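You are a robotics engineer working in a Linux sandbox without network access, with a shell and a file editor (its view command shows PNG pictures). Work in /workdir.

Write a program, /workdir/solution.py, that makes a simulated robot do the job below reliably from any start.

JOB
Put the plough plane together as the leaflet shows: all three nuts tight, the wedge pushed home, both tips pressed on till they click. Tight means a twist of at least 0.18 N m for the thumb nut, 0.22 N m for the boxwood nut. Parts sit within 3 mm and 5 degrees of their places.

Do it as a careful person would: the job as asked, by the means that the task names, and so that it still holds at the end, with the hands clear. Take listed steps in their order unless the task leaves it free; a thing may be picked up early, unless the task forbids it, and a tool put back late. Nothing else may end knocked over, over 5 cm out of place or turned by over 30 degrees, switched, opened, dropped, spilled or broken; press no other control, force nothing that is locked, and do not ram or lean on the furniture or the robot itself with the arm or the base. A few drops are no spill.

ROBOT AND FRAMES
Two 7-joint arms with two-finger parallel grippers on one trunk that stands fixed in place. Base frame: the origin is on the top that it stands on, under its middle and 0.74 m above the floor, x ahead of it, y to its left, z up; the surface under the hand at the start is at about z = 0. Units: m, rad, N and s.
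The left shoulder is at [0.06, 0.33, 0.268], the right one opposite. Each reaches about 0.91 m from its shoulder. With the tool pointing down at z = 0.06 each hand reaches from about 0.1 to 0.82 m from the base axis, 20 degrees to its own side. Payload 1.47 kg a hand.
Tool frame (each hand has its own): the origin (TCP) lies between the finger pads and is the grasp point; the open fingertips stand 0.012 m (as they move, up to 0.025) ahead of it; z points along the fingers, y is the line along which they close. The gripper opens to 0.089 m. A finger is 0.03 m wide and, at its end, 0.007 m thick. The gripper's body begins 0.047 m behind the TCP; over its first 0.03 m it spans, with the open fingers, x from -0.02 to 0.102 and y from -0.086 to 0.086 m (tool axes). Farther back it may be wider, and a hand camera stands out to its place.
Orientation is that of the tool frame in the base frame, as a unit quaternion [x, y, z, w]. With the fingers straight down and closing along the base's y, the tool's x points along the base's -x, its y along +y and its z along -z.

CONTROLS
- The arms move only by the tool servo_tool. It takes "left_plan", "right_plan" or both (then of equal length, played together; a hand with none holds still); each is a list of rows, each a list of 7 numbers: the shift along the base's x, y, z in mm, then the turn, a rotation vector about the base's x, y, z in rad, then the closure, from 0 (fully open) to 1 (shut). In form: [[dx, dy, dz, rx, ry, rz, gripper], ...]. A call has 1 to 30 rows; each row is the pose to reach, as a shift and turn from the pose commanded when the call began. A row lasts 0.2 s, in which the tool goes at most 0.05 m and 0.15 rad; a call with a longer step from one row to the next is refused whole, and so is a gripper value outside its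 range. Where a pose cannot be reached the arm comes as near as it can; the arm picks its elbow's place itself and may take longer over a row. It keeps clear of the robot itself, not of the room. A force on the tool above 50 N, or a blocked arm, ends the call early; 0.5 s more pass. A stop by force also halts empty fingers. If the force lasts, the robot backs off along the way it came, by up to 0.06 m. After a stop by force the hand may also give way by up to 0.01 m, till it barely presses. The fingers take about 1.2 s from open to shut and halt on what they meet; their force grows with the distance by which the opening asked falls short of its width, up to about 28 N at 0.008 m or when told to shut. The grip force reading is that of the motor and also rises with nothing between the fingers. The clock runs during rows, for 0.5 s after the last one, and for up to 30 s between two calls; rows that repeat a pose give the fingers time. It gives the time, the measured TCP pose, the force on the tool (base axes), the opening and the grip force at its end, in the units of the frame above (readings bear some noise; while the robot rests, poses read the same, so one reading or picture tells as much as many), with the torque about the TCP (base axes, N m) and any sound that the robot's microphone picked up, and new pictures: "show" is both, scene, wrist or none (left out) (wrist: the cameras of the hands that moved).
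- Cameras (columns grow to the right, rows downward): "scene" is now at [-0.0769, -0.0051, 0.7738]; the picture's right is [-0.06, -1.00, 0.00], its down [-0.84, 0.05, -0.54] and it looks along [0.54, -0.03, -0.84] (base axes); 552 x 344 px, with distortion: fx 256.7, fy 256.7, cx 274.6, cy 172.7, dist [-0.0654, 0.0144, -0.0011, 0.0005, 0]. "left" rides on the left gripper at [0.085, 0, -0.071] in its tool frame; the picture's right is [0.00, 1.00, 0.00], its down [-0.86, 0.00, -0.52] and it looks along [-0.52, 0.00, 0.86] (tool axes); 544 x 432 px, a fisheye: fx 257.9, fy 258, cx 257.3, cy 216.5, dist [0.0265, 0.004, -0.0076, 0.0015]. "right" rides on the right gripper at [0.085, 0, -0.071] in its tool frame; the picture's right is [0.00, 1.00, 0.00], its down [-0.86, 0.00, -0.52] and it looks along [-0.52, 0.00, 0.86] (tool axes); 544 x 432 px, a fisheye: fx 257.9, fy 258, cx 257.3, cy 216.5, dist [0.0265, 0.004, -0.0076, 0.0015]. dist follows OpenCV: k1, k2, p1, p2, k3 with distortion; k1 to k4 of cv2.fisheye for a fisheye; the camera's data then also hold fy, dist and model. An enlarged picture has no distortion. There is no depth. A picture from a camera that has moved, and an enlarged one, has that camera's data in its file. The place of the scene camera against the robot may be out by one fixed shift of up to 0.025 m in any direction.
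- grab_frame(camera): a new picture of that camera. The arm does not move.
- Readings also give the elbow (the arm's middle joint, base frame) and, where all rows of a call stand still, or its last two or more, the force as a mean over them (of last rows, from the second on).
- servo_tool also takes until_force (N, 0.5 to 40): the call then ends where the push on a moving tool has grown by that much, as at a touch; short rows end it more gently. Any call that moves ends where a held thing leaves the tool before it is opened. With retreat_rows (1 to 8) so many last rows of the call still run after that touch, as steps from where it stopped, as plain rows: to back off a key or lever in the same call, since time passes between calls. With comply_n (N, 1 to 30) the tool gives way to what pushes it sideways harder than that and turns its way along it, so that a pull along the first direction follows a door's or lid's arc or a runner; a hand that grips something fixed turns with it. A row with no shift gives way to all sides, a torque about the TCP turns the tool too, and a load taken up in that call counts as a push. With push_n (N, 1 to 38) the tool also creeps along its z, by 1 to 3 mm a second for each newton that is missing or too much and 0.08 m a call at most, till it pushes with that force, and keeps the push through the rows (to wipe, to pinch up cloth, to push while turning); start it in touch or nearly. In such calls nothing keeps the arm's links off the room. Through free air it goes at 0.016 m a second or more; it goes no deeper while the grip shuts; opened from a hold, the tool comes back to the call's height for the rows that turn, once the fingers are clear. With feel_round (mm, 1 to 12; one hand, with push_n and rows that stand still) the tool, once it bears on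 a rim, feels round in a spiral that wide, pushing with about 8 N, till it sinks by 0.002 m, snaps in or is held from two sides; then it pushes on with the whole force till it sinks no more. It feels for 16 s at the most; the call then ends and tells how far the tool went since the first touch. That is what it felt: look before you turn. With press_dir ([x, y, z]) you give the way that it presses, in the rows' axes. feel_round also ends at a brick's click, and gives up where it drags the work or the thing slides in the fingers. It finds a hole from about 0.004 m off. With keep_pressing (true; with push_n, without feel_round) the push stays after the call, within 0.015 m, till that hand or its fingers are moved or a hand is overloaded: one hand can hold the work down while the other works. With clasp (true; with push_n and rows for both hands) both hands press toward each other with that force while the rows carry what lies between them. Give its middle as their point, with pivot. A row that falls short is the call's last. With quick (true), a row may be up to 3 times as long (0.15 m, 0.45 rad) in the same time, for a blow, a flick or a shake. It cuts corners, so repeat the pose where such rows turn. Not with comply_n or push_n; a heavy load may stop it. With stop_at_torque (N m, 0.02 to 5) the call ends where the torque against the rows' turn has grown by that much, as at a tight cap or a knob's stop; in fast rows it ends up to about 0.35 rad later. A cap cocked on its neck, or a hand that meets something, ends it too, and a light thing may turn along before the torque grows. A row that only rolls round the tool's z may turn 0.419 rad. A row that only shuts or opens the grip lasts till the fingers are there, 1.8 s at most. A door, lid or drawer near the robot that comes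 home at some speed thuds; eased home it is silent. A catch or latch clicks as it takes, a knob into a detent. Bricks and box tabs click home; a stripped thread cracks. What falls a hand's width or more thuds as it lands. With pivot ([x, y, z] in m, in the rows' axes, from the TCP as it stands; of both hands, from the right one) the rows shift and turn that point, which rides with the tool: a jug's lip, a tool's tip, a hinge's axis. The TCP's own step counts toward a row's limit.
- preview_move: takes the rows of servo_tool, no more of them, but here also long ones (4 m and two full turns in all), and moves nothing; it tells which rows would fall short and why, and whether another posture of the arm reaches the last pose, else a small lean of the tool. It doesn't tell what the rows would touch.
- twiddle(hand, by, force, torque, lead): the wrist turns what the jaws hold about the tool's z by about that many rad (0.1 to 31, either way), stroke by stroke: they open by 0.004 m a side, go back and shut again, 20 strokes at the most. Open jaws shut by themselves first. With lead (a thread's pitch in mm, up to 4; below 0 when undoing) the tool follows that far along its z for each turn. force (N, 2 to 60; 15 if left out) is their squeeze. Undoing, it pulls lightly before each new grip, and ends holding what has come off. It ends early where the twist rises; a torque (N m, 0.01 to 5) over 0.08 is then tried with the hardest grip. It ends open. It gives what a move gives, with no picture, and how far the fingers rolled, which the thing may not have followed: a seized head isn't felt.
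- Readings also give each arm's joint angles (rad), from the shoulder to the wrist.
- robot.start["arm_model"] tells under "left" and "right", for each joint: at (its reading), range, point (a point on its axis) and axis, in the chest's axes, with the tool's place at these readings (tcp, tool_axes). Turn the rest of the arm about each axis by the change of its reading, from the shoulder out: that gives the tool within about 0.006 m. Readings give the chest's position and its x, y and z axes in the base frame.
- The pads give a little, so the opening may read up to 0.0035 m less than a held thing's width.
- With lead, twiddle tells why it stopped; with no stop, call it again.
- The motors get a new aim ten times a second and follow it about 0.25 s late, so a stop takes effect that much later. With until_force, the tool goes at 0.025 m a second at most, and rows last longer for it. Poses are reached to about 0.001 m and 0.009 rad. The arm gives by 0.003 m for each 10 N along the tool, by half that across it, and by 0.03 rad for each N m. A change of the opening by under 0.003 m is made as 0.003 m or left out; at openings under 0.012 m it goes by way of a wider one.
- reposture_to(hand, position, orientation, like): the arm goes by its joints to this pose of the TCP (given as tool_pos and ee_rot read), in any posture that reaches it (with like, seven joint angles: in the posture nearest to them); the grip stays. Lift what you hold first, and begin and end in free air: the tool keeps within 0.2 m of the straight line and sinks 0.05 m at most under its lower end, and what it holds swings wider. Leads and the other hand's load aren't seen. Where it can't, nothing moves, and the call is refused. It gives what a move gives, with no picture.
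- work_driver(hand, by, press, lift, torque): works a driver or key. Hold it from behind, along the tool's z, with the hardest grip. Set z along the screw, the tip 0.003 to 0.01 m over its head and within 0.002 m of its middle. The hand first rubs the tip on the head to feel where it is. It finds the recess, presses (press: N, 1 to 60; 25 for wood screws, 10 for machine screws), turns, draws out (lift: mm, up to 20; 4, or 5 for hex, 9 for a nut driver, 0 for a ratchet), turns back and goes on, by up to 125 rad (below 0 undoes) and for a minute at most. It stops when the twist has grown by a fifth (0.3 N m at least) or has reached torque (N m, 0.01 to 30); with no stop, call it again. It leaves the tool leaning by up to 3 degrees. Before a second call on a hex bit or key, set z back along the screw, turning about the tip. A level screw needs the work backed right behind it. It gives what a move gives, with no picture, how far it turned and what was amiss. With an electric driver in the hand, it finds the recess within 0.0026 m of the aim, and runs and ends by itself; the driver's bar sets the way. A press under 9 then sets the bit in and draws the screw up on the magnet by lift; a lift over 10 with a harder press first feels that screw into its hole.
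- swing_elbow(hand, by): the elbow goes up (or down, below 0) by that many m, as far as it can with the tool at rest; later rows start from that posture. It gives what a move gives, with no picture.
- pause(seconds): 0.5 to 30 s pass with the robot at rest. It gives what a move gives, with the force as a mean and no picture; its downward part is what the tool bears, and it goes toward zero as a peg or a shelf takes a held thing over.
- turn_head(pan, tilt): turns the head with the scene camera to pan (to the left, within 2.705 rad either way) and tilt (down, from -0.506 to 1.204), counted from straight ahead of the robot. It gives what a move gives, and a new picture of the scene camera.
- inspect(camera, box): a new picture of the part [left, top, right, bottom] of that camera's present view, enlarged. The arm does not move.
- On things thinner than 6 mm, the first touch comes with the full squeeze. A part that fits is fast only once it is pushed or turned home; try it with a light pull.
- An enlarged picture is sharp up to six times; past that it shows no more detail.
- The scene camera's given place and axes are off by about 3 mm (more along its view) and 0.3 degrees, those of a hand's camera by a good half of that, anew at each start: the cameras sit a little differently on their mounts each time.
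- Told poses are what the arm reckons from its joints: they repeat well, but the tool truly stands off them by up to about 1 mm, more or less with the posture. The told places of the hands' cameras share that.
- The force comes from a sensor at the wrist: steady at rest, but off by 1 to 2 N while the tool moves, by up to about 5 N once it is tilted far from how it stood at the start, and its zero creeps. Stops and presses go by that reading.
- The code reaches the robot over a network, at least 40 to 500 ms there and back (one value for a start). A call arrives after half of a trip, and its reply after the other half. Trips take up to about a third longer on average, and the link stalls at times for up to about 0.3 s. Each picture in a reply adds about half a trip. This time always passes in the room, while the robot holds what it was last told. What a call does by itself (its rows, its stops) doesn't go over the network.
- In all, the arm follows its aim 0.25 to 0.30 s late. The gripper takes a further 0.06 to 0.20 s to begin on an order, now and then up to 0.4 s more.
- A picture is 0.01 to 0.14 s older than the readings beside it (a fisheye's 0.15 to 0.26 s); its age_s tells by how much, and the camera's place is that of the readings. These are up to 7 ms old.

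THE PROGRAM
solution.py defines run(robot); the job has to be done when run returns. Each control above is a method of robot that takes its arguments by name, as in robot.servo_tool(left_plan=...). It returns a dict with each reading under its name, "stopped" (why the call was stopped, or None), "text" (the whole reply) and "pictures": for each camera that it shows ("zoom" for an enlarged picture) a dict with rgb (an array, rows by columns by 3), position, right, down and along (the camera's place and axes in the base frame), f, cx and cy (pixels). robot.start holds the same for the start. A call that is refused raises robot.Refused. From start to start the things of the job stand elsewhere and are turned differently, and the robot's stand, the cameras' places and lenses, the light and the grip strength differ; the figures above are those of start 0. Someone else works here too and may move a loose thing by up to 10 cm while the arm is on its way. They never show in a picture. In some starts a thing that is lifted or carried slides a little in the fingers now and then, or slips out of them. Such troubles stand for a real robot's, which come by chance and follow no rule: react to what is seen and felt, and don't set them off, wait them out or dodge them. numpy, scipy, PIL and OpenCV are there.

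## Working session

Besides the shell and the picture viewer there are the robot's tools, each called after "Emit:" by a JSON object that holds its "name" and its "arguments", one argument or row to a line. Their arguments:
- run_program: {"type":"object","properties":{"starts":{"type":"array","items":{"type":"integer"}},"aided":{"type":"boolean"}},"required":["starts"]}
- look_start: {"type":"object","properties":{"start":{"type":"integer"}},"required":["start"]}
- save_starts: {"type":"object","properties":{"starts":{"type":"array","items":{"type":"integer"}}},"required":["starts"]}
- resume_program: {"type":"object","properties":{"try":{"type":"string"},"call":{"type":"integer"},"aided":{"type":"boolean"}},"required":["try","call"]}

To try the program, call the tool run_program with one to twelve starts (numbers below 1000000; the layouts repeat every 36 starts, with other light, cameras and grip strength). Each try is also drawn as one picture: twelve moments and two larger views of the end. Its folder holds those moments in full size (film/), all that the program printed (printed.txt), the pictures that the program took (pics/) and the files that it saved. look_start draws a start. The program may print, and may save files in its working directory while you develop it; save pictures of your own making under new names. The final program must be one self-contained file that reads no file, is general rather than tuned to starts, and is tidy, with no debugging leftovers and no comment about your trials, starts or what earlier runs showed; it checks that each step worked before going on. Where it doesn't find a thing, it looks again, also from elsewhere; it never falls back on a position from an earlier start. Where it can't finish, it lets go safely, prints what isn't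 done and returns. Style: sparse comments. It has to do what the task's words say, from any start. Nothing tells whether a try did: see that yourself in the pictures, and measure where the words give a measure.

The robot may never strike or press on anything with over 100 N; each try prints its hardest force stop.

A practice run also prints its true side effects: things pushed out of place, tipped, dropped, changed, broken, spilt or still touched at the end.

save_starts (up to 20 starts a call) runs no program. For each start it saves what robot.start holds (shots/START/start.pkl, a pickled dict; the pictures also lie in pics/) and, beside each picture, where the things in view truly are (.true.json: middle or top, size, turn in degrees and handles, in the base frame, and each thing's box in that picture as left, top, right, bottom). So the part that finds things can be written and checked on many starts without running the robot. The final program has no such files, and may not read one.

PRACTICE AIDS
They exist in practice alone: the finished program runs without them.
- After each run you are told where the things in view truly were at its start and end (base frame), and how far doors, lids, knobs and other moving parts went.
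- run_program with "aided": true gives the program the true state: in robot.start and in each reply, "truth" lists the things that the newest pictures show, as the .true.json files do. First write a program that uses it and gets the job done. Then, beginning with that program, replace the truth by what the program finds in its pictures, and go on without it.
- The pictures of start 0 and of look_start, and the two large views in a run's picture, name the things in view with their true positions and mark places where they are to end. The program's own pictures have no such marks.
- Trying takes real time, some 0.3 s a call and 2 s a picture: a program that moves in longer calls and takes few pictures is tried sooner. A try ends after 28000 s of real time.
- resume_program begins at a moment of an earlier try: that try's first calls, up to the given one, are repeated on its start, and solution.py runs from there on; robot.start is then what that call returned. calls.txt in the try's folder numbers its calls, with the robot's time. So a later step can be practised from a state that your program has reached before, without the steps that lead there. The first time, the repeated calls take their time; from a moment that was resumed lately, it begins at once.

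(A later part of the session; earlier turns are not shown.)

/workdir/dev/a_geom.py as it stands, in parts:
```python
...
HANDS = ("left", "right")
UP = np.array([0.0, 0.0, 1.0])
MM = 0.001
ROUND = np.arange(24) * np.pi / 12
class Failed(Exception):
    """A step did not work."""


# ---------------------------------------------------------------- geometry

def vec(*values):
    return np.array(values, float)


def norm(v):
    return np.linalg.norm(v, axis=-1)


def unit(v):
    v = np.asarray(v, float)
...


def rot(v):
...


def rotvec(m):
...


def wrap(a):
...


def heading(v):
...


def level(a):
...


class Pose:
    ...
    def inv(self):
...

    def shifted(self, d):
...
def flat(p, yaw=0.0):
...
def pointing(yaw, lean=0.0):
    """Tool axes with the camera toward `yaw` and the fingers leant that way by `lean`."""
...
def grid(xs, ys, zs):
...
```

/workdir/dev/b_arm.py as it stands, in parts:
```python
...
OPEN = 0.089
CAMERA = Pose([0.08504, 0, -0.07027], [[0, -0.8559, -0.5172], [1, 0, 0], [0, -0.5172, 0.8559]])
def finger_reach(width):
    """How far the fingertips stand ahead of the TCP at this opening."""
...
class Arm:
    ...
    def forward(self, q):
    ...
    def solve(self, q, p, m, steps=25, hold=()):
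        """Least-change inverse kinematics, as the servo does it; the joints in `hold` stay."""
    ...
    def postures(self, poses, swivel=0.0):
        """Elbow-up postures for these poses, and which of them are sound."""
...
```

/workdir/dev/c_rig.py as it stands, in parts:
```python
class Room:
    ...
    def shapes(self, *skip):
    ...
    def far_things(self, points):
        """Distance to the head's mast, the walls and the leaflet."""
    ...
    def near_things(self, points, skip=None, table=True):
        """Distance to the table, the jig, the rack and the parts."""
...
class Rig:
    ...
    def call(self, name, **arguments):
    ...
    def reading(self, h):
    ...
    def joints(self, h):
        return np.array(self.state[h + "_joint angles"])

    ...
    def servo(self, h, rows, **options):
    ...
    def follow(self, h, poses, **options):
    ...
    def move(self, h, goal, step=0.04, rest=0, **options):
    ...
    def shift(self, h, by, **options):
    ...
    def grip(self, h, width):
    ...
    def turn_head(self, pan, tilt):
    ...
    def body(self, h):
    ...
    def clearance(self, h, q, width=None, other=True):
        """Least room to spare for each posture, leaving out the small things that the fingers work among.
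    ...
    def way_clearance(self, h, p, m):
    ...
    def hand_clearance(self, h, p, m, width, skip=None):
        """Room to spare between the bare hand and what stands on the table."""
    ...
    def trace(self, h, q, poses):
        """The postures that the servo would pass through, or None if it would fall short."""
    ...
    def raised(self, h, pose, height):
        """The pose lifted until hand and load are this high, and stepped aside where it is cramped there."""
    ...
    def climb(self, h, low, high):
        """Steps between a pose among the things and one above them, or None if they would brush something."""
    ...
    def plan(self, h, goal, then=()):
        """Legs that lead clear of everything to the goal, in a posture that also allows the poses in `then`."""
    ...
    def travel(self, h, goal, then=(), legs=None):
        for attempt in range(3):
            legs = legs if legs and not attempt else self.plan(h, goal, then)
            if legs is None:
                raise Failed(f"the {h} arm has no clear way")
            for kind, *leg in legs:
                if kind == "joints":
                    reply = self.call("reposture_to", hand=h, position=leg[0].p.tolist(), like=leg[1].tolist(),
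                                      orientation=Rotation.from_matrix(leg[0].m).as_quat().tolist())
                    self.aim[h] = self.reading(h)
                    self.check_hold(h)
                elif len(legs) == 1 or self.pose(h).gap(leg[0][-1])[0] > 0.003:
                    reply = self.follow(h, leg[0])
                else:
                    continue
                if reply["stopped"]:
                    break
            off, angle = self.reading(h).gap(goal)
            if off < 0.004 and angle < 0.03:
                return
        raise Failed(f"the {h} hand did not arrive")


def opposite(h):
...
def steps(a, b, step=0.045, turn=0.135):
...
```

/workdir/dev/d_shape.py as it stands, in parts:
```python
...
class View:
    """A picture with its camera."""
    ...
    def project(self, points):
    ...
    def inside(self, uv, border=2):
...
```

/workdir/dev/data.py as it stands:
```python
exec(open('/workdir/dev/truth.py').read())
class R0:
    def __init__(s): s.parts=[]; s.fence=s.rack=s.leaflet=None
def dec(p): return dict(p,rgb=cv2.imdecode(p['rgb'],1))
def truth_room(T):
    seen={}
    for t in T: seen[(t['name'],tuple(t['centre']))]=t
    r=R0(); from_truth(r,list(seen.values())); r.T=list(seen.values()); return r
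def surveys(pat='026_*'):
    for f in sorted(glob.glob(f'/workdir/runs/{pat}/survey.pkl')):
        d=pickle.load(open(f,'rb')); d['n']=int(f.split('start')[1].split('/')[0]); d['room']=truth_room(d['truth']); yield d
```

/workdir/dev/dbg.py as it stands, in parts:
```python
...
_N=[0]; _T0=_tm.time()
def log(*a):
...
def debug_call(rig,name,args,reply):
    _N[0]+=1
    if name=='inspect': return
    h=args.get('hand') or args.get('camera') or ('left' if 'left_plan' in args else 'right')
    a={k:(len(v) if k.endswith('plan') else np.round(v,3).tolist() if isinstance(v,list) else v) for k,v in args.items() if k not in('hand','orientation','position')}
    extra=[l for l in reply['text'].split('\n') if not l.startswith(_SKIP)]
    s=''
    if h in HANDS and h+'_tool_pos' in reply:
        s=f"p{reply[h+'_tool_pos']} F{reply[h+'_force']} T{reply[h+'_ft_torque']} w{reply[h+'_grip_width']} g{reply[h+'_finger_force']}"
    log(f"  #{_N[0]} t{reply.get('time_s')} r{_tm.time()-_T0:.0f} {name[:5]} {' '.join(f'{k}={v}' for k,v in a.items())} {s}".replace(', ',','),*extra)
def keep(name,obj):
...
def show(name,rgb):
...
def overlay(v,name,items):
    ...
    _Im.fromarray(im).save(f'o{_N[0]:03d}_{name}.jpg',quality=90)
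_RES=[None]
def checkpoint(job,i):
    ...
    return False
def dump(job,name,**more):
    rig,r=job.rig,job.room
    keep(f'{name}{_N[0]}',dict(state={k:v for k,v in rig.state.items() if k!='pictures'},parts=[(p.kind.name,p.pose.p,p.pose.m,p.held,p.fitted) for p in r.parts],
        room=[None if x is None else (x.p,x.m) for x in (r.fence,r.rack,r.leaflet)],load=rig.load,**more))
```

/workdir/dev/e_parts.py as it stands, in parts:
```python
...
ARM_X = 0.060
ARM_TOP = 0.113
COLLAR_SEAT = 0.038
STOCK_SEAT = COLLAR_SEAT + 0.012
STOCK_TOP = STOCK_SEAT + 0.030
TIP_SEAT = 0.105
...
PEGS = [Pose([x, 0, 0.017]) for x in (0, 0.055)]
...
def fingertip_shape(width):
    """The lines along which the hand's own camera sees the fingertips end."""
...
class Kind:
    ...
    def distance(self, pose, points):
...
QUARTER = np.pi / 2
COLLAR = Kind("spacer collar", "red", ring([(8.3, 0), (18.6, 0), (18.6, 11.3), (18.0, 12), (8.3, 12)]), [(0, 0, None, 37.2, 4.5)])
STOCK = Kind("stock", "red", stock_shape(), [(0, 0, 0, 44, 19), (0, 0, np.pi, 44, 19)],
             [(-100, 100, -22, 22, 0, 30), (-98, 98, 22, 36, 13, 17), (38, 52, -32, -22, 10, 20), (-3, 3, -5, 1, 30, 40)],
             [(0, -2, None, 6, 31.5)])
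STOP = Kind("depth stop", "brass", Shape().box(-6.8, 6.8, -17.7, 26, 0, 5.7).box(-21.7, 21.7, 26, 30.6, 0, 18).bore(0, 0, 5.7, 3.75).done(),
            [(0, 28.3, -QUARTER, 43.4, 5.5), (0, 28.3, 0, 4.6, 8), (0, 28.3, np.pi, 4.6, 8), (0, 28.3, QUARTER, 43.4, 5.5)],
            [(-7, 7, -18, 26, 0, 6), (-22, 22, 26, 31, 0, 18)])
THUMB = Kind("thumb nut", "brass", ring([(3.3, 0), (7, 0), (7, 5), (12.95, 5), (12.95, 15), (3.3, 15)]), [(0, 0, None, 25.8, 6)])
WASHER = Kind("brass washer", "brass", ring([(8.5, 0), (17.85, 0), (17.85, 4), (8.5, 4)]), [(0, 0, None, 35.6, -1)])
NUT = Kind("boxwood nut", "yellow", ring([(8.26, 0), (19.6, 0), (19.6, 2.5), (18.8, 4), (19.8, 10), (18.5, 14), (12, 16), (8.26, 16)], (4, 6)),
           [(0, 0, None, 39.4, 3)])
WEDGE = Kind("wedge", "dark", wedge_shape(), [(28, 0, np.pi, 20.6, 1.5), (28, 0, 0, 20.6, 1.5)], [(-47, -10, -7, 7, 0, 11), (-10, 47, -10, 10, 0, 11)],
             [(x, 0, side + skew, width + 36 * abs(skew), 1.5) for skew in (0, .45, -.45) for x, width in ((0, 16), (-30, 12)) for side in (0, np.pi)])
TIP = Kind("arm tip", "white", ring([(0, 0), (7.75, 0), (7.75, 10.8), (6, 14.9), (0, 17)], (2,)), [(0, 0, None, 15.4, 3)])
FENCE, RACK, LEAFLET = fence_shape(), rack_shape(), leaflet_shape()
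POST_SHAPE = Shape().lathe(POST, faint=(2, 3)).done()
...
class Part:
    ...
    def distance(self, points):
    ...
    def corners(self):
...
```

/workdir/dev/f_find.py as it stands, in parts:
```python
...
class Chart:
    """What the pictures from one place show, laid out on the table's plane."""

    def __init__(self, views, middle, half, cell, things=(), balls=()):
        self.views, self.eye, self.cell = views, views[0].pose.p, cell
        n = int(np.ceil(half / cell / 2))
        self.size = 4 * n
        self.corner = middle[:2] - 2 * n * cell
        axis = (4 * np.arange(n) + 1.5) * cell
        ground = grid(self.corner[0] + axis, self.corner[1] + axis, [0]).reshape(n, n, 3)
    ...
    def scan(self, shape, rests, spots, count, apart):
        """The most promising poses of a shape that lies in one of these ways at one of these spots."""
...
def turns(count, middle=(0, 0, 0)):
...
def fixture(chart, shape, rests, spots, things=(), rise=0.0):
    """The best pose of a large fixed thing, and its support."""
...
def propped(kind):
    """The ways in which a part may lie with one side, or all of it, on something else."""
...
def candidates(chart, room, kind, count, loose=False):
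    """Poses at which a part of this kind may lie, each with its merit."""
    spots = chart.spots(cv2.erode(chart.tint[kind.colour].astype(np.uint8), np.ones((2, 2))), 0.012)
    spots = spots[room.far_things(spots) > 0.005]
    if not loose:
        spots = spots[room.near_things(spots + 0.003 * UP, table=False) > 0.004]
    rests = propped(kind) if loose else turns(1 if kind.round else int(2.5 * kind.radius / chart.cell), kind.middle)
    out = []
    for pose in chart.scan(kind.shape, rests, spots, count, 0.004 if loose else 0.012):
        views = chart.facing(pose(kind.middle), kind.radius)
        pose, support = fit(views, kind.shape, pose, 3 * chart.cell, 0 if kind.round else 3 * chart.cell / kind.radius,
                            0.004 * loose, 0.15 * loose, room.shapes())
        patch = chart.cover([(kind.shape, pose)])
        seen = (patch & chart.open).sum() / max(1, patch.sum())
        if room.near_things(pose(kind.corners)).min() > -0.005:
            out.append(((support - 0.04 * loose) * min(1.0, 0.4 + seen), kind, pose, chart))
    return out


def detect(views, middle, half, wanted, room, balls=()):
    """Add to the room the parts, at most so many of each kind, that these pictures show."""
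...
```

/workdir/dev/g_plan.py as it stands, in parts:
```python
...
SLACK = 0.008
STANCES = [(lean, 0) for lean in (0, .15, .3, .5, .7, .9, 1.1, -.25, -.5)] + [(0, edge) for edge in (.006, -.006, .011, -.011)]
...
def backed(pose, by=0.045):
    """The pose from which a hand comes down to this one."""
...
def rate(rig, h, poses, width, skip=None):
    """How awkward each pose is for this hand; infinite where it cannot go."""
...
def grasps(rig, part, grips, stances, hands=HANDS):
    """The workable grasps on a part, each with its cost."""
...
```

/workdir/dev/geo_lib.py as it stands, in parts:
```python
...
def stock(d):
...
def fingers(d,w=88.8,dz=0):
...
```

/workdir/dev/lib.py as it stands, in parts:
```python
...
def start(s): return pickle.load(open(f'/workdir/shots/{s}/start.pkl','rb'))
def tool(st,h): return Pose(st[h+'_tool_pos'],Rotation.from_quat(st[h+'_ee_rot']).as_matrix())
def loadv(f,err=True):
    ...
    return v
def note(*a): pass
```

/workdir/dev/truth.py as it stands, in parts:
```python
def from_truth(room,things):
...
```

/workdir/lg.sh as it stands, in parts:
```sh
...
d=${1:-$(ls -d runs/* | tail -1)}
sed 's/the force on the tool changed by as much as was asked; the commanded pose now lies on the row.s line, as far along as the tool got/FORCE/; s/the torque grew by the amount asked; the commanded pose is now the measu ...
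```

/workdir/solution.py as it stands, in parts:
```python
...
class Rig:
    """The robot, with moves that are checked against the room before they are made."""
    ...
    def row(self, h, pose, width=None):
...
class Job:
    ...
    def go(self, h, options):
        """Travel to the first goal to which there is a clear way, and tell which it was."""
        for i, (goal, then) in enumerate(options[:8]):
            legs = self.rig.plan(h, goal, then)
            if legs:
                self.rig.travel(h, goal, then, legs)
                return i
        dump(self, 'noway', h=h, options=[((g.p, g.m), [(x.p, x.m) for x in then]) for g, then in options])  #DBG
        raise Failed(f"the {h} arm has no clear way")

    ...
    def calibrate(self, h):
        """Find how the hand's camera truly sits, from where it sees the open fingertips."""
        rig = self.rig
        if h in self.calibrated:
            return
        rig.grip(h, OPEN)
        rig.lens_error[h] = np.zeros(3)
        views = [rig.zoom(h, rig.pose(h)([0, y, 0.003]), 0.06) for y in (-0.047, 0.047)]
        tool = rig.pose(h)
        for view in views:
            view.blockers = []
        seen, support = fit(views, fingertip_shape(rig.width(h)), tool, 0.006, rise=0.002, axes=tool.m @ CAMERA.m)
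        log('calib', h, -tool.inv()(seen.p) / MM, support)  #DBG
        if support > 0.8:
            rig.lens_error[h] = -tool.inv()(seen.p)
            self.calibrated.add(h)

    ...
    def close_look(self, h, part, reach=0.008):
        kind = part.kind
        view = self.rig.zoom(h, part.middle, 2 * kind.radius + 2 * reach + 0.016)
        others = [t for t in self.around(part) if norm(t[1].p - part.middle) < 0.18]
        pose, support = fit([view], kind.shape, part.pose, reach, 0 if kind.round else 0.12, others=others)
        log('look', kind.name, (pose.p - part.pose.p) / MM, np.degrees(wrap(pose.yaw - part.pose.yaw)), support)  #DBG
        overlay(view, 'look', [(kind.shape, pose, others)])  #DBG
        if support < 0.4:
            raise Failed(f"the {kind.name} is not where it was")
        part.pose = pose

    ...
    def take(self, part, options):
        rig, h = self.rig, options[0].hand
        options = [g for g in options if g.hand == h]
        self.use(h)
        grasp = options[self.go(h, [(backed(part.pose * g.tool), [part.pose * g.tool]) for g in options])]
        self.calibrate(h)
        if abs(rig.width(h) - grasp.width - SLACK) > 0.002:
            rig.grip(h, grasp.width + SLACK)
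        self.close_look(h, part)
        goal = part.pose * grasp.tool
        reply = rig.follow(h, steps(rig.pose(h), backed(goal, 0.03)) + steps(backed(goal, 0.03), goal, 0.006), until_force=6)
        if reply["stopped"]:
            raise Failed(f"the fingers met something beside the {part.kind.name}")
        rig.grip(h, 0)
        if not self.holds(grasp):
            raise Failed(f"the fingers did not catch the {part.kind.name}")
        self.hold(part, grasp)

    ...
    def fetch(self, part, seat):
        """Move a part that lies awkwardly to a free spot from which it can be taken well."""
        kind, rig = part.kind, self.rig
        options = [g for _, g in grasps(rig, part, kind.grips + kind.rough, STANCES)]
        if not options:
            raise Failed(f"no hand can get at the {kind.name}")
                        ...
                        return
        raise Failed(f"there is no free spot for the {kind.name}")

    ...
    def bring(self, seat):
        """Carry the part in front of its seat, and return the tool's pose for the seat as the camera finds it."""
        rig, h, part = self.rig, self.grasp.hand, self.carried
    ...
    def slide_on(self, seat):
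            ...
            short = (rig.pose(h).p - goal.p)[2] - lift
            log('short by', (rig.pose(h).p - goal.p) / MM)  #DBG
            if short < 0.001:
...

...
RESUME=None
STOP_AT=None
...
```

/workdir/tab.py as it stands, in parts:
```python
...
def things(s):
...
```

```bash
cd /workdir && sed -i 's/out.append(((support - 0.04 \* loose)/out.append(((support - 0.08 * loose)/' dev/f_find.py && cat > dev/h_job.py <<'E'


# ---------------------------------------------------------------- the hands

class Hands:
    """Parks and moves the two arms, one at a time."""

    def __init__(self, robot):
        self.rig = Rig(robot)
        self.room = self.rig.room
        self.hand = None
        self.parked, self.calibrated = set(), set()
        self.grasp = self.carried = None
        self.chance = np.random.default_rng(0)

    @property
    def free_hand(self):
        """The hand that is farther from the wall."""
        return min(HANDS, key=lambda h: self.room.fence.inv()(self.rig.arms[h].shoulder)[1])

    def park(self, h):
        if h in self.parked:
            return
        rig, arm = self.rig, self.rig.arms[h]
        bearings = arm.side * vec(0.6, 0.3, 0, 0.9, -0.25, 1.3, 1.7)
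        spots = [Pose(arm.shoulder + reach * level(b) + rise * UP, pointing(b))
                 for reach, rise in ((0.33, 0.17), (0.36, 0.09)) for b in bearings]
        costs = rate(rig, h, spots, OPEN) + 0.08 * np.arange(len(spots))
        self.go(h, [(spots[i], ()) for i in np.argsort(costs) if costs[i] < np.inf])
        self.parked.add(h)
        rig.resting[h] = rig.body(h)

    def use(self, h):
        self.park(opposite(h))
        if h not in self.calibrated and h in self.parked:
            self.calibrate(h)
        self.parked.discard(h)
        self.hand = h

    def calibrate(self, h):
        """Find how the hand's camera truly sits, from where it sees the open fingertips."""
        rig = self.rig
        if rig.width(h) < OPEN - 0.002:
            rig.grip(h, OPEN)
        views = [rig.zoom(h, rig.pose(h)([0, y, 0.003]), 0.06) for y in (-0.047, 0.047)]
        tool = rig.pose(h)
        for view in views:
            view.blockers = []
        seen, support = fit(views, fingertip_shape(0.0888), tool, 0.006, rise=0.002, axes=tool.m @ CAMERA.m)
        log('calib', h, -tool.inv()(seen.p) / MM, support)  #DBG
        if support > 0.75:
            rig.lens_error[h] = -tool.inv()(seen.p)
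            self.calibrated.add(h)

    def go(self, h, options):
        """Travel to the first goal to which there is a clear way, and tell which it was."""
        rig, shoulder = self.rig, self.rig.arms[h].shoulder
        bearing = heading(self.room.fence.p - shoulder)
        for via in (None, Pose((shoulder + 0.42 * level(bearing)) * [1, 1, 0] + 0.22 * UP, pointing(bearing))):
            if via is not None and options:
                log('via')  #DBG
                dump(self, 'noway', h=h, options=[((g.p, g.m), [(x.p, x.m) for x in then]) for g, then in options])  #DBG
                rig.travel(h, via)
            for i, (goal, then) in enumerate(options[:8]):
                legs = rig.plan(h, goal, then)
                if legs:
                    rig.travel(h, goal, then, legs)
                    return i
        raise Failed(f"the {h} arm has no clear way")

    def look_out(self, point, size=0.42):
        """A picture of a place from well above it, with the hand that gets there best."""
        rig, options = self.rig, {}
        for h in HANDS:
            poses = [Pose(point * [1, 1, 0] + 0.2 * UP - back * level(a), pointing(a, -lean))
                     for back, lean in ((0, 0), (-0.05, 0.1), (0.15, -0.6)) for a in ROUND[::2]]
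            costs = rate(rig, h, poses, OPEN) + 0.02 * np.arange(len(poses)) + (h != self.hand) * 0.3 + (h != self.free_hand) * 0.4
            options[costs.min()] = h, [(poses[i], ()) for i in np.argsort(costs) if costs[i] < np.inf]
        h, goals = options[min(options)]
        self.use(h)
        self.go(h, goals)
        return rig.zoom(h, point, size)


# ---------------------------------------------------------------- looking

NEEDED = {STOCK: 1, COLLAR: 2, NUT: 2, WASHER: 2, STOP: 1, THUMB: 1, WEDGE: 1, TIP: 2}


class Eyes(Hands):
    """Keeps the room's picture up to date."""

    def find_fence(self):
        """Find the fence with the head's camera, and set that camera right by those of the hands."""
        rig, room = self.rig, self.room
        seen = next(filter(None, (self.spot_fence(pan) for pan in (None, 0.0, 0.5, -0.5))), None)
        if seen is None:
            raise Failed("the fence is nowhere to be seen")
        room.fence = flat(seen.p * [1, 1, 0], seen.yaw)
        fits = [fit([rig.zoom(h, room.fence.p, 0.36)], FENCE, room.fence, 0.03, 0.02) for h in HANDS]
        log('fence', seen.p, [(x.p, round(s, 2)) for x, s in fits])  #DBG
        places = [pose.p for pose, support in fits if support > 0.55]
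        if not places:
            pose, support = fit([self.look_out(room.fence.p)], FENCE, room.fence, 0.03, 0.02)
            places = [pose.p if support > 0.4 else room.fence.p]
        room.fence = flat(np.mean(places, 0), seen.yaw)
        rig.lens_error["scene"] = room.fence.p - seen.p

    def spot_fence(self, pan):
        rig = self.rig
        if pan is not None:
            rig.turn_head(pan, 1.0)
        chart = Chart([rig.lens["scene"]], vec(0.45, 0, 0), 0.6, 0.004)
        for pose in chart.scan(FENCE, turns(80), chart.spots(chart.tint["red"], 0.012), 3, 0.04):
            view = rig.zoom("scene", pose.p, 0.3)
            pose = fit([view], FENCE, pose, 0.012, 0.08)[0]
            pose, support = fit([view], FENCE, pose, 0.004, 0.01, rise=0.015)
            if support > 0.55:
                return pose

    def missing(self):
        counts = {kind: count - sum(p.kind is kind for p in self.room.parts) for kind, count in NEEDED.items()}
        return {kind: count for kind, count in counts.items() if count > 0}

    def survey(self, wide=False):
        """Look the table over with the head's camera, the arms out of the way."""
        rig, room = self.rig, self.room
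        for h in (opposite(self.free_hand), self.free_hand):
            self.park(h)
        spots = grid([-.36, -.12, .12, .36], [-.55, -.18, .18, .55] if wide else [-.18, .18], [0])
        spots = flat(room.fence.p, heading(rig.lens["scene"].told.m[:, 2]))(spots)
        views = [rig.zoom("scene", spot, 0.3) for spot in spots if room.far_things(spot + 0.3 * UP) > -0.1]
        balls = rig.balls()
        if room.leaflet is None:
            chart = Chart([rig.lens["scene"], *views], room.fence([0, 0.25, 0]), 0.75, 0.004, room.shapes(), balls)
            rests = [flat([0, 0, 0], room.fence.yaw + a) for a in np.arange(-0.3, 0.31, 0.02)]
            pose, support = fixture(chart, LEAFLET, rests, room.fence(grid(np.arange(-.3, .3, .008), np.arange(.12, .32, .008), [0])))
            log('leaflet', pose.p, support)  #DBG
            room.leaflet = pose if support > 0.3 else None
        if room.rack is None:
            chart = Chart(views, room.fence.p, 0.5, 0.0025, room.shapes(), balls)
            pose, support = fixture(chart, RACK, turns(80, [0.055, 0, 0]), chart.spots(chart.tint["red"] | chart.tint["yellow"], 0.008))
            log('rack', pose.p, support)  #DBG
            room.rack = pose if support > 0.45 else None
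        self.notice(views, room.fence.p, 0.75 if wide else 0.55, balls)

    def notice(self, views, middle, half, balls):
        """Add the missing parts that these pictures show."""
        room = self.room
        for peg in (room.rack * peg for peg in PEGS if room.rack is not None):
            if WASHER in self.missing() and all(norm(p.pose.p - peg.p) > 0.01 for p in room.parts):
                pose, support = fit([v for v in views if v.inside(v.project(peg.p), 15)][:1], WASHER.shape, peg, 0.005)
                room.parts += [Part(WASHER, pose)] * bool(support > 0.6)
        detect(views, middle, half, self.missing(), room, balls)
        log('noticed', *[f'{p.kind.name} {p.pose.p / MM} {getattr(p, "support", 0):.2f};' for p in room.parts if not p.fitted], 'missing', [k.name for k in self.missing()])  #DBG

    def search(self, near=None, kind=None):
        """Look from one place after another till no part of this kind, or none at all, is missing."""
        rig, room = self.rig, self.room
        away = unit((room.fence.p - rig.lens["scene"].told.p) * [1, 1, 0])
        hidden_places = [room.fence.p + 0.17 * away, vec(0.17, 0, 0)]
        everywhere = room.fence(grid([0, -.28, .28], [.13, -.15], [0]))
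        for place in [near] * (near is not None) + ["table", *hidden_places] + ["wide", *everywhere] * (kind is not None):
            if not (kind in self.missing() if kind else self.missing()):
                return
            try:
                if isinstance(place, str):
                    self.survey(place == "wide")
                else:
                    self.notice([self.look_out(place)], place, 0.25, rig.balls([opposite(self.hand)]))
            except Failed as trouble:
                print(f"Could not look there: {trouble}.")

    def close_look(self, part):
        """Measure a part that lies under the hand, and its neighbours."""
        rig, room, kind, h = self.rig, self.room, part.kind, self.hand
        view = rig.zoom(h, part.middle, max(0.125, 2 * kind.radius + 0.05))
        pose, support = fit([view], kind.shape, part.pose, 0.011, 0 if kind.round else 0.12, others=room.shapes(part))
        if kind is STOP:
            pose, support = self.lie_of(part, view, pose)
        log('look', kind.name, (pose.p - part.pose.p) / MM, np.degrees(wrap(pose.yaw - part.pose.yaw)), support, 'tilt', np.degrees(pose.tilt), truth_note(rig, kind, pose))  #DBG
        overlay(view, 'look', [(kind.shape, pose, room.shapes(part))])  #DBG
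        if support < 0.45:
            room.parts.remove(part)
            raise Missing(part, "is not where it was")
        part.pose = pose
        for other in room.parts:
            if other is not part and not other.fitted and other.distance(part.corners).min() < 0.04:
                pose, support = fit([view], other.kind.shape, other.pose, 0.006, 0 if other.kind.round else 0.03, others=room.shapes(other))
                other.pose = pose if support > 0.55 else other.pose

    def lie_of(self, part, view, pose):
        """The pose of a part that may be propped up on something."""
        kind, others = part.kind, self.room.shapes(part)
        lying = flat(pose.p * [1, 1, 0], pose.yaw)
        best = fit([view], kind.shape, lying, 0.008, 0.1, others=others)
        if best[1] > 0.72:
            return best
        chart = Chart([view], part.middle, 0.1, 0.0012, self.room.shapes(part, RACK, *self.room.parts))
        spots = part.middle * [1, 1, 0] + grid(*[np.arange(-.036, .037, .0024)] * 2, [0])
        for guess in [pose, *chart.scan(kind.shape, propped(kind), spots, 5, 0.004)]:
            for reach in (0.004, 0.002):
                guess, support = fit([view], kind.shape, guess, reach, 0.1, 0.006, 0.2, others)
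            best = max(best, (guess, support - 0.06), key=lambda pair: pair[1])
        return best


# ---------------------------------------------------------------- taking and carrying

class Carrier(Eyes):
    def take(self, part, choose):
        """Pick the part up with the best of the grasps that `choose` offers."""
        rig = self.rig
        for attempt in range(4):
            options = choose()
            if not options:
                raise Failed(f"no hand can get at the {part.kind.name}")
            h, expected = options[0].hand, part.pose
            options = [g for g in options if g.hand == h]
            self.use(h)
            grasp = options[self.go(h, [(backed(part.pose * g.tool), [part.pose * g.tool]) for g in options])]
            if abs(rig.width(h) - grasp.width - SLACK) > 0.002:
                rig.grip(h, grasp.width + SLACK)
            self.close_look(part)
            goal = part.pose * grasp.tool
            off, angle = expected.gap(part.pose)
            if off < 0.012 and angle < 0.12 and rate(rig, h, [goal], grasp.width + SLACK, part)[0] < np.inf:
                break
        reply = rig.follow(h, steps(rig.pose(h), backed(goal, 0.03)) + steps(backed(goal, 0.03), goal, 0.006), until_force=6)
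        if reply["stopped"]:
            raise Failed(f"the fingers met something beside the {part.kind.name}")
        rig.grip(h, 0)
        if not 0.75 * grasp.width - 0.002 < rig.width(h) < grasp.width + 0.003:
            raise Failed(f"the fingers did not catch the {part.kind.name}")
        self.carried, self.grasp, part.held = part, grasp, True
        balls = part.kind.balls()
        rig.load[h] = np.c_[grasp.tool.inv()(balls[:, :3]), balls[:, 3]]
        rig.least_width[h] = 0.75 * grasp.width - 0.002

    def let_go(self, slack=SLACK):
        rig, h, part = self.rig, self.hand, self.carried
        part.pose, part.held = rig.pose(h) * self.grasp.tool.inv(), False
        rig.load[h], rig.least_width[h], self.carried = np.zeros((0, 4)), -1.0, None
        rig.grip(h, self.grasp.width + slack)
        return part

    def put_down(self, worth):
        """Set the part down on a free spot; `worth` tells what it would cost to take it up from there."""
        rig, room, h, grasp, kind = self.rig, self.room, self.hand, self.grasp, self.carried.kind
        origin = rig.pose(h) * grasp.tool.inv()
        spots = room.fence(grid(np.arange(-.36, .37, .03), np.arange(-.24, .2, .03), [0]))
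        spots = spots[np.argsort(0.5 * norm(spots - origin.p) + np.abs(norm(spots - rig.arms[self.free_hand].shoulder) - 0.56))]
        found, outline = [], kind.corners[::len(kind.corners) // 40 + 1]
        for spot in spots:
            places = [flat(spot, origin.yaw + turn) for turn in (0, .5, -.5, 1, -1, 1.5, -1.5, 2.2, -2.2)]
            points = np.array([x(outline) for x in places])
            free = (room.near_things(points, table=False).min(1) > 0.028) & (room.far_things(points).min(1) > 0.05)
            places = [x for x, ok in zip(places, free) if ok]
            if not places or any(norm(spot - x.p) < 0.05 for _, x in found):
                continue
            costs = rate(rig, h, [x * grasp.tool for x in places], grasp.width + SLACK) + 0.03 * np.arange(len(places))
            found += [(0.4 * costs[i] + worth(Part(kind, places[i])), places[i]) for i in np.argsort(costs)[:2] if costs[i] < np.inf]
            if len(found) > 15 or any(cost < 0.8 for cost, _ in found):
                break
        places = [x for _, x in sorted(found, key=lambda pair: pair[0])]
        while places:
            place = places.pop(self.go(h, [((x * grasp.tool).shifted(0.025 * UP), [x * grasp.tool]) for x in places]))
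            goal = place * grasp.tool
            rig.move(h, goal.shifted(-0.001 * UP), 0.004, until_force=4)
            if (rig.pose(h).p - goal.p)[2] < 0.005:
                self.let_go().pose = place
                rig.move(h, backed(goal))
                return
        raise Failed(f"there is no free spot for the {kind.name}")


# ---------------------------------------------------------------- the job

class Seat:
    """Where a part belongs in the fence's frame, from where it gets there, and how it is begun and finished."""

    def __init__(self, kind, place, depth, begin, finish, yaw=0.0, way=UP):
        self.kind, self.pose, self.depth, self.way = kind, flat(place, yaw), depth, way
        self.begin, self.finish = begin, finish
        self.on_stock = kind in (STOP, THUMB, WEDGE)
        self.part = self.place = self.sweep = None
        self.tries = 0


class Thread:
    def __init__(self, run, pitch, snug, tight):
        self.run, self.pitch, self.snug, self.tight = run, pitch, snug, tight


THREADS = {THUMB: Thread(0.0062, 0.001, 0.08, 0.25), NUT: Thread(0.0102, 0.0018, 0.1, 0.3)}
SWEEPS = np.radians([300, 240, 210, 180, 120])
NUDGES = vec([0, 0], [1, 0], [-1, 0], [0, 1], [0, -1], [2, 0], [-2, 0], [3, 0], [-3, 0])
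WEDGE_YAW = np.radians(-49.6)


class Job(Carrier):
    def __init__(self, robot):
        super().__init__(robot)
        slide, screw = (self.slide_on, self.tamp), (self.start_nut, self.tighten)

        def on_arms(kind, z, steps):
            return [Seat(kind, [x, 0, z], ARM_TOP - z, *steps) for x in (-ARM_X, ARM_X)]

        self.stock = Seat(STOCK, [0, -0.002, STOCK_SEAT], ARM_TOP - STOCK_SEAT, *slide)
        self.seats = [*on_arms(COLLAR, COLLAR_SEAT, slide), self.stock,
                      Seat(STOP, [0, -0.004, STOCK_TOP - 0.003], 0.013, *slide),
                      Seat(THUMB, [0, -0.004, STOCK_TOP + 0.0027], 0.0073, *screw),
                      *on_arms(WASHER, STOCK_TOP, slide), *on_arms(NUT, STOCK_TOP + 0.004, screw),
                      Seat(WEDGE, [0.0259, -0.0221, STOCK_SEAT + 0.0095], 0.057, self.enter_wedge, self.drive_wedge, WEDGE_YAW, level(WEDGE_YAW)),
                      *on_arms(TIP, TIP_SEAT, (self.set_tip, self.press_tip))]

    # ------------------------------------------------------------ choosing

    def seatings(self, grasp, seat):
        """The tool's poses with the part on its seat, best first: each with its cost and the turn that a nut gets from there."""
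        fence, h = self.room.fence, grasp.hand
        poses = [fence * seat.pose * flat([0, 0, 0], yaw) * grasp.tool for yaw in (ROUND if seat.kind.round else [0])]
        costs = rate(self.rig, h, [x.shifted(fence.m @ seat.way * 0.014) for x in poses], grasp.width + SLACK)
        out = [(cost, x, 0.0) for cost, x in zip(costs, poses)]
        if seat.kind in THREADS:
            bearing = heading(poses[0].p - self.rig.arms[h].shoulder)
            out = []
            for (i, x), sweep in ((a, b) for a in enumerate(poses) for b in SWEEPS):
                ends = heading(x.m[:, 0]) - vec(0, sweep)
                clear_of_shoe = seat.kind is not THUMB or np.abs(np.cos(ends - fence.yaw)).max() < 0.53
                if clear_of_shoe and abs(wrap(ends.mean() - bearing)) + sweep / 2 < 2.9:
                    out.append((costs[i - int(sweep / 2 / ROUND[1])] + 0.1 * (SWEEPS[0] - sweep), x, sweep))
        return sorted((option for option in out if option[0] < np.inf), key=lambda option: option[0])

    def direct_grasps(self, part, seat):
        """Grasps from which the part can go straight to its seat, with their costs."""
        stances = STANCES[:1] if seat.kind in THREADS else [s for s in STANCES if abs(s[0]) <= 0.3]
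        out, known = [], {}
        for cost, g in grasps(self.rig, part, part.kind.grips, stances)[:40]:
            key = g.hand, id(g.grip), g.lean, g.askew
            if key not in known:
                known[key] = min([option[0] for option in self.seatings(g, seat)], default=np.inf)
            out.append((cost + known[key] + 0.15 * (g.hand != self.hand), g))
        return [pair for pair in sorted(out, key=lambda pair: pair[0]) if pair[0] < 2.5]

    def shuffled(self, options, seat):
        """The grasps in the order of their costs, less strictly so after each failure."""
        return [g for _, g in sorted(options, key=lambda pair: pair[0] + 0.3 * seat.tries * self.chance.random())]

    def shelve(self, kind):
        """Put the carried part where it can well be taken for its seat."""
        seat = next(s for s in self.seats if s.kind is kind and s.part is None)
        self.put_down(lambda part: min([cost for cost, _ in self.direct_grasps(part, seat)], default=9))

    def fetch(self, part, seat):
        """Move a part that lies awkwardly, or in the way, to a better spot."""
        kind = part.kind
        self.take(part, lambda: self.shuffled(grasps(self.rig, part, kind.grips + kind.rough, STANCES), seat))
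        self.shelve(kind)

    def pick(self, seat):
        """Get a part for this seat into a hand, or at least nearer to that."""
        room, kind = self.room, seat.kind
        if not any(p.kind is kind and not p.fitted for p in room.parts):
            self.search(kind=kind)
        loose = [p for p in room.parts if not p.fitted]
        part = min((p for p in loose if p.kind is kind), key=lambda p: norm(p.pose.p - room.fence.p), default=None)
        if part is None:
            raise Hopeless(f"no {kind.name} is to be seen")
        others = sorted((p for p in loose if p is not part), key=lambda p: p.distance(part.corners).min())
        direct = self.direct_grasps(part, seat)
        log('== pick', kind.name, part.pose.p, [(round(c, 2), g.hand, g.lean) for c, g in direct[:2]])  #DBG
        if others and others[0].kind is STOP and others[0].distance(part.corners).min() < 0.005:
            self.fetch(others[0], seat)
        elif direct and part.pose.tilt < 0.06:
            self.take(part, lambda: self.shuffled(self.direct_grasps(part, seat), seat))
        elif grasps(self.rig, part, kind.grips + kind.rough, STANCES) or not others:
            self.fetch(part, seat)
        else:
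            self.fetch(others[0], seat)

    # ------------------------------------------------------------ measuring at the seat

    def locate(self, seat, view):
        """Update where the seat is, from the edges of what the part goes on."""
        room = self.room
        if seat.on_stock:
            shape, base, others = STOCK.shape, self.stock.pose, room.shapes(self.stock.part)
        elif seat.kind is STOCK:
            shape, base, others = FENCE, Pose(), room.shapes(FENCE)
        else:
            shape, base, others = POST_SHAPE, Pose(seat.pose.p * [1, 1, 0]), room.shapes(FENCE)
        guess = seat.place * seat.pose.inv() * base
        pose, support = fit([view], shape, guess, 0.0035, 0 if shape is POST_SHAPE else 0.012, others=others)
        log('target', (pose.p - guess.p) / MM, np.degrees(wrap(pose.yaw - guess.yaw)), support)  #DBG
        self.drawn = shape, pose, others  #DBG
        if support > 0.35:
            seat.place = pose * base.inv() * seat.pose

    def measure_hold(self, view):
        """Update how the part sits in the fingers."""
        part, tool = self.carried, self.rig.pose(self.hand)
        kind, spin = part.kind, 0 if part.kind.round else 0.05
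        pose, support = fit([view], kind.shape, tool * self.grasp.tool.inv(), 0.004, spin, rise=0.0003)
        free, better = fit([view], kind.shape, pose, 0.002, spin / 5, rise=0.003, rock=0.04)
        log('held', tool.m.T @ (pose.p - (tool * self.grasp.tool.inv()).p) / MM, np.degrees(wrap(pose.yaw - part.pose.yaw)), support,  #DBG
            'free', tool.m.T @ (free.p - pose.p) / MM, np.degrees(tool.m.T @ rotvec(free.m @ pose.m.T)), better)  #DBG
        if kind is WEDGE or better > support + 0.12:
            pose, support = free, better
        if support < 0.35:
            raise Failed(f"the {kind.name} has shifted in the fingers")
        part.pose, self.grasp.tool = pose, pose.inv() * tool

    def bring(self, seat):
        """Carry the part in front of its seat, and return the tool's pose for the seat as the camera finds it."""
        rig, room, h, part = self.rig, self.room, self.hand, self.carried
        way = room.fence.m @ seat.way
        options = self.seatings(self.grasp, seat)
        choice = self.go(h, [(x.shifted(way * (seat.depth + 0.024)), [x.turned(-UP * a) for a in np.linspace(0, sweep, 4)])
                             for _, x, sweep in options])
        seat.sweep = options[choice][2]
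        part.pose = rig.pose(h) * self.grasp.tool.inv()
        if seat is self.seats[0]:
            pose, support = fit([rig.zoom(h, room.fence.p, 0.3)], FENCE, room.fence, 0.008, 0.02, others=room.shapes(FENCE))
            log('fence', (pose.p - room.fence.p) / MM, np.degrees(wrap(pose.yaw - room.fence.yaw)), support)  #DBG
            room.fence = pose if support > 0.5 else room.fence
        seat.place = (self.stock.part.pose * self.stock.pose.inv() if seat.on_stock else room.fence) * seat.pose
        entry = seat.place.p + way * seat.depth
        view = rig.zoom(h, (entry + part.middle) / 2, min(0.24, 2 * part.kind.radius + 0.055))
        self.measure_hold(view)
        self.locate(seat, view)
        overlay(view, 'bring', [(part.kind.shape, part.pose), self.drawn])  #DBG
        return (flat(seat.place.p, part.pose.yaw) if part.kind.round else seat.place) * self.grasp.tool

    def gap(self, seat):
        """How far the part stands out from its seat, by a picture from where the hand is."""
        rig, kind, part = self.rig, seat.kind, seat.part
        way = self.room.fence.m @ seat.way
        view = rig.zoom(self.hand, seat.place(kind.middle) + way * 0.012, min(0.26, 2 * kind.radius + 0.06))
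        self.locate(seat, view)
        across = unit(np.cross(UP, seat.place.p - view.pose.p if way[2] else way))
        best = None, 0.0
        expected = (part.pose.p - seat.place.p) @ way
        for out in sorted(np.arange(0, seat.depth + 0.004, 0.004), key=lambda d: abs(d - expected)):
            best = max(best, fit([view], kind.shape, seat.place.shifted(way * out), 0.003, 0 if kind.round else 0.03,
                                 others=self.room.shapes(part), axes=np.c_[way, across, np.cross(way, across)]), key=lambda pair: pair[1])
            if best[1] > 0.58:
                break
        log('gap', kind.name, best[0] and seat.place.inv()(best[0].p) / MM, best[1], best[0] and truth_note(rig, kind, best[0]), truth_note(rig, STOCK, seat.place * seat.pose.inv() * self.stock.pose) * seat.on_stock)  #DBG
        overlay(view, 'gap', [(kind.shape, best[0] or seat.place, self.room.shapes(part)), self.drawn])  #DBG
        if best[1] < 0.35:
            self.room.parts.remove(part)
            seat.part = None
            raise Missing(part, "is not on its seat")
        part.pose = best[0]
        return (part.pose.p - seat.place.p) @ way

    # ------------------------------------------------------------ putting it on

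    def nudge(self, seat, index, size):
        """One of a round of small offsets across the way in, first along the direction that the camera judges worst."""
        way = self.room.fence.m @ seat.way
        first = level(heading(self.rig.pose(self.hand).m[:, 0])) if way[2] else UP
        return size * NUDGES[index % len(NUDGES)] @ [-first, np.cross(way, first)]

    def feel_in(self, seat, goal, inside, force, size):
        """Get the part started by light touches; returns the goal as corrected by them."""
        rig, h, way = self.rig, self.hand, self.room.fence.m @ seat.way
        for index in range(len(NUDGES)):
            aim = goal.shifted(self.nudge(seat, index, size))
            rig.move(h, aim.shifted(way * (seat.depth + 0.005)), 0.01)
            rig.move(h, aim.shifted(way * (seat.depth - inside)), 0.003, until_force=force)
            left = (rig.pose(h).p - goal.p) @ way
            log('feel', index, 'in by', (seat.depth - left) / MM)  #DBG
            if left < seat.depth - inside + 0.0015:
                return aim
            rig.shift(h, way * 0.004)
        raise Failed(f"the {seat.kind.name} does not go in")

    def leave_on(self, seat, slack=SLACK):
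        seat.part = self.let_go(slack)
        seat.part.fitted = True

    def slide_on(self, seat):
        rig, h = self.rig, self.hand
        goal = self.feel_in(seat, self.bring(seat), 0.007, 5, 0.0012)
        lifts = np.arange(0, 0.02, 0.0005)
        spare = rig.hand_clearance(h, goal.p + lifts[:, None] * UP, np.tile(goal.m, (len(lifts), 1, 1)), self.grasp.width + SLACK)
        lift = lifts[np.argmax(spare > 0.001)]
        for twist in (0, 0, 0.05, -0.05):
            low = goal.turned(UP * twist * (seat.kind is STOP), seat.place.p).shifted(UP * (lift - 0.002))
            rig.move(h, low, 0.005, until_force=7 if seat.kind is STOP else 18)
            log('lift', lift / MM, 'short by', (rig.reading(h).p - goal.p) / MM)  #DBG
            if (rig.reading(h).p - goal.p)[2] < lift + 0.0015:
                break
        self.leave_on(seat)
        rig.move(h, goal.shifted(UP * (seat.depth + 0.012)))

    def press(self, seat, out, opening, force):
        """Press the part down with the fingertips, which stand this far apart."""
        rig, h = self.rig, self.hand
        top = seat.place.p + UP * ({STOCK: 0.030, STOP: 0.0057}.get(seat.kind, seat.kind.height) + finger_reach(opening))
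        goal = Pose(top + seat.place.m @ [0, -0.002, 0] * (seat.kind is STOCK), pointing(heading(rig.pose(h).m[:, 0])))
        above = goal.shifted(UP * (max(out, seat.depth - seat.kind.height) + 0.014))
        rig.move(h, Pose(rig.pose(h).p + UP * max(0, above.p[2] - rig.pose(h).p[2]), rig.pose(h).m))
        rig.grip(h, opening)
        rig.move(h, above, 0.01)
        reply = rig.move(h, goal.shifted(-UP * 0.001 * force), 0.004, until_force=force)
        log('pressed to', (rig.reading(h).p - goal.p) / MM)  #DBG
        rig.move(h, above.shifted(UP * 0.01))
        return reply

    def tamp(self, seat):
        for force in (15, 25, None):
            out = self.gap(seat)
            if out < 0.002:
                return
            if force:
                self.press(seat, out, 0.013 if seat.kind in (STOCK, STOP) else 0.021, force)
        seat.part.fitted, seat.part = False, None
        raise Failed(f"the {seat.kind.name} does not go down")

    def start_nut(self, seat):
        rig, h, thread = self.rig, self.hand, THREADS[seat.kind]
        goal = self.feel_in(seat, self.bring(seat), 0.007, 5, 0.0012) if seat.kind is NUT else self.bring(seat)
        if seat.kind is THUMB:
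            goal = goal.shifted(self.nudge(seat, seat.tries, 0.0009))
            rig.move(h, goal.shifted(UP * (seat.depth + 0.004)), 0.01)
        idle = rig.force(h)[2]
        rig.move(h, goal, 0.0025, until_force=5)
        axis = goal(self.grasp.tool.inv().p)
        touch = goal.shifted(UP * ((rig.pose(h).p - goal.p)[2] - 0.001))
        log('touch at', (rig.pose(h).p - goal.p) / MM)  #DBG
        rig.row(h, touch, self.grasp.width - 0.004)
        rig.follow(h, [touch.turned(-UP * a, axis).shifted(-UP * thread.pitch * a / 2 / np.pi)
                       for a in np.linspace(0, seat.sweep, int(seat.sweep / 0.14) + 2)], stop_at_torque=1.5 * thread.snug)
        rig.shift(h, UP * 0.0055, rest=3)
        log('pull', rig.force(h)[2] - idle)  #DBG
        if rig.force(h)[2] - idle > -1.8:
            rig.grip(h, 0)
            raise Failed(f"the {seat.kind.name} has not taken the thread")
        seat.hub = heading(goal.m[:, 0])
        rig.shift(h, -UP * 0.004)
        self.leave_on(seat, 0.0065)
        seat.part.pose = seat.place.shifted(UP * (thread.run - thread.pitch * seat.sweep / 2 / np.pi))

    def roll(self, angle, width, sink=0.0, lift=0.0, end=None, **options):
        """Set the fingers to this width, then roll the upright tool."""
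        rig, h = self.rig, self.hand
        rows, n = [rig.row(h, rig.pose(h), width)], int(abs(angle) / 0.41) + 1
        rows += [[0, 0, (lift - sink * i / n) / MM, 0, 0, angle * i / n, rig.closure[h]] for i in range(0 if lift else 1, n + 1)]
        if end is not None:
            rows.append([*map(float, (end - rig.pose(h).p) / MM), 0, 0, angle, rig.closure[h]])
        return rig.servo(h, rows, **options)

    def tighten(self, seat):
        rig, h, kind, thread = self.rig, self.hand, seat.kind, THREADS[seat.kind]
        _, _, width, low = kind.grips[0]
        hub = seat.place.p + UP * (low + finger_reach(width))
        out, sink = (seat.part.pose.p - seat.place.p)[2], thread.pitch * seat.sweep / 2 / np.pi

        def regrip(behind=0.0):
            turned = (seat.hub - heading(rig.pose(h).m[:, 0]) + 0.3) % (2 * np.pi) - 0.3
            self.roll(float(turned - behind), width + 0.0065, lift=0.008 * (kind is THUMB), end=hub + UP * out)

        if rig.pose(h).tilt > 0.012 or norm((rig.pose(h).p - hub)[:2]) > 0.002:
            rig.move(h, Pose(hub + UP * max(out, rig.pose(h).p[2] - hub[2]), pointing(heading(rig.pose(h).m[:, 0]))))
        for stroke in range(int(1.4 * thread.run / sink) + 2):
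            regrip()
            reply = self.roll(-float(seat.sweep), width - 0.004, min(sink, out + 0.0005), stop_at_torque=thread.snug)
            out = max(0.0, out - sink)
            if reply["stopped"]:
                break
        last = seat.sweep / 2 - 0.5
        regrip(last if kind is NUT else last + wrap(2 * (seat.hub - last - self.room.fence.yaw - QUARTER - 0.25)) / 2)
        for attempt in range(4):
            reply = rig.call("twiddle", hand=h, by=3, lead=thread.pitch / MM, torque=thread.tight)
            rig.aim[h] = rig.reading(h)
            tight = "rose to the torque" in str(reply["stopped"])
            if tight:
                break
        rig.row(h, rig.pose(h), max(rig.width(h), width + 0.0065))
        rig.shift(h, UP * 0.04)
        seat.part.pose = seat.place
        if self.gap(seat) > 0.0025 or not tight:
            raise Failed(f"the {kind.name} is not tight on its seat")

    def enter_wedge(self, seat):
        rig, h, way = self.rig, self.hand, self.room.fence.m @ seat.way
        goal = self.feel_in(seat, self.bring(seat), 0.010, 3, 0.0008)
        rig.move(h, goal.shifted(way * 0.014), 0.005, until_force=6)
        if (rig.pose(h).p - goal.p) @ way > 0.022:
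            raise Failed("the wedge sticks")
        self.leave_on(seat, 0.006)
        rig.shift(h, UP * 0.022)

    def drive_wedge(self, seat):
        """Push the wedge's head with the side of the shut fingers till its taper binds."""
        rig, h, way = self.rig, self.hand, self.room.fence.m @ seat.way
        facing = min((heading(way), heading(-way)), key=lambda a: abs(wrap(a - heading(rig.pose(h).m[:, 0]))))
        for force in (7, 9, 13, 18):
            out = self.gap(seat) if force > 7 else (seat.part.pose.p - seat.place.p) @ way
            if out < -0.0005:
                break
            home = Pose(seat.place([0.062, 0, -0.004]) + UP * finger_reach(0), pointing(facing))
            behind = home.shifted(way * (out + 0.008))
            if rig.width(h) > 0.003:
                rig.move(h, behind.shifted(UP * 0.024))
                rig.grip(h, 0)
            rig.move(h, behind, 0.01)
            rig.move(h, home.shifted(-way * 0.02), 0.004, until_force=force)
            log('pushed to', (rig.reading(h).p - home.p) @ way / MM)  #DBG
            rig.move(h, home.shifted(way * 0.02), 0.01)
        rig.shift(h, UP * 0.03)
        if out > 0.002:
            raise Failed("the wedge does not go home")

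    def set_tip(self, seat):
        rig, h = self.rig, self.hand
        goal = self.bring(seat).shifted(self.nudge(seat, seat.tries, 0.0009))
        rig.move(h, goal.shifted(UP * (seat.depth + 0.004)), 0.01)
        rig.move(h, goal.shifted(-UP * 0.012), 0.003, until_force=13)
        log('tip at', (rig.reading(h).p - goal.p) / MM)  #DBG
        self.leave_on(seat)
        rig.shift(h, UP * 0.035)

    def press_tip(self, seat):
        for force in (32, 36, 40):
            reply = self.press(seat, self.gap(seat), 0, force)
            if "heard" in reply["text"]:
                break
        if self.gap(seat) > 0.002:
            raise Failed("the tip does not go on")

    # ------------------------------------------------------------ the whole

    def recover(self, seat, trouble):
        """Get the hand clear after a mishap, and find out where things are."""
        rig, h = self.rig, self.hand
        lost = trouble.part if isinstance(trouble, Missing) else None
        if self.carried and rig.width(h) < rig.least_width[h]:
            lost = self.let_go()
            self.room.parts.remove(lost)
        elif self.carried:
            rig.row(h, rig.pose(h), 0)
            way = self.room.fence.m @ seat.way
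            if seat.place is not None and norm(np.cross(rig.pose(h)(self.grasp.tool.inv().p) - seat.place.p, way)) < 0.01:
                rig.shift(h, way * max(0, seat.depth + 0.01 - (rig.pose(h)(self.grasp.tool.inv().p) - seat.place.p) @ way), step=0.01)
            if seat.tries % 3 == 0 or "shifted" in str(trouble):
                self.shelve(self.carried.kind)
        elif h and h not in self.parked and not lost and seat.part is None:
            rig.grip(h, max(rig.width(h), 0.02) + 0.006)
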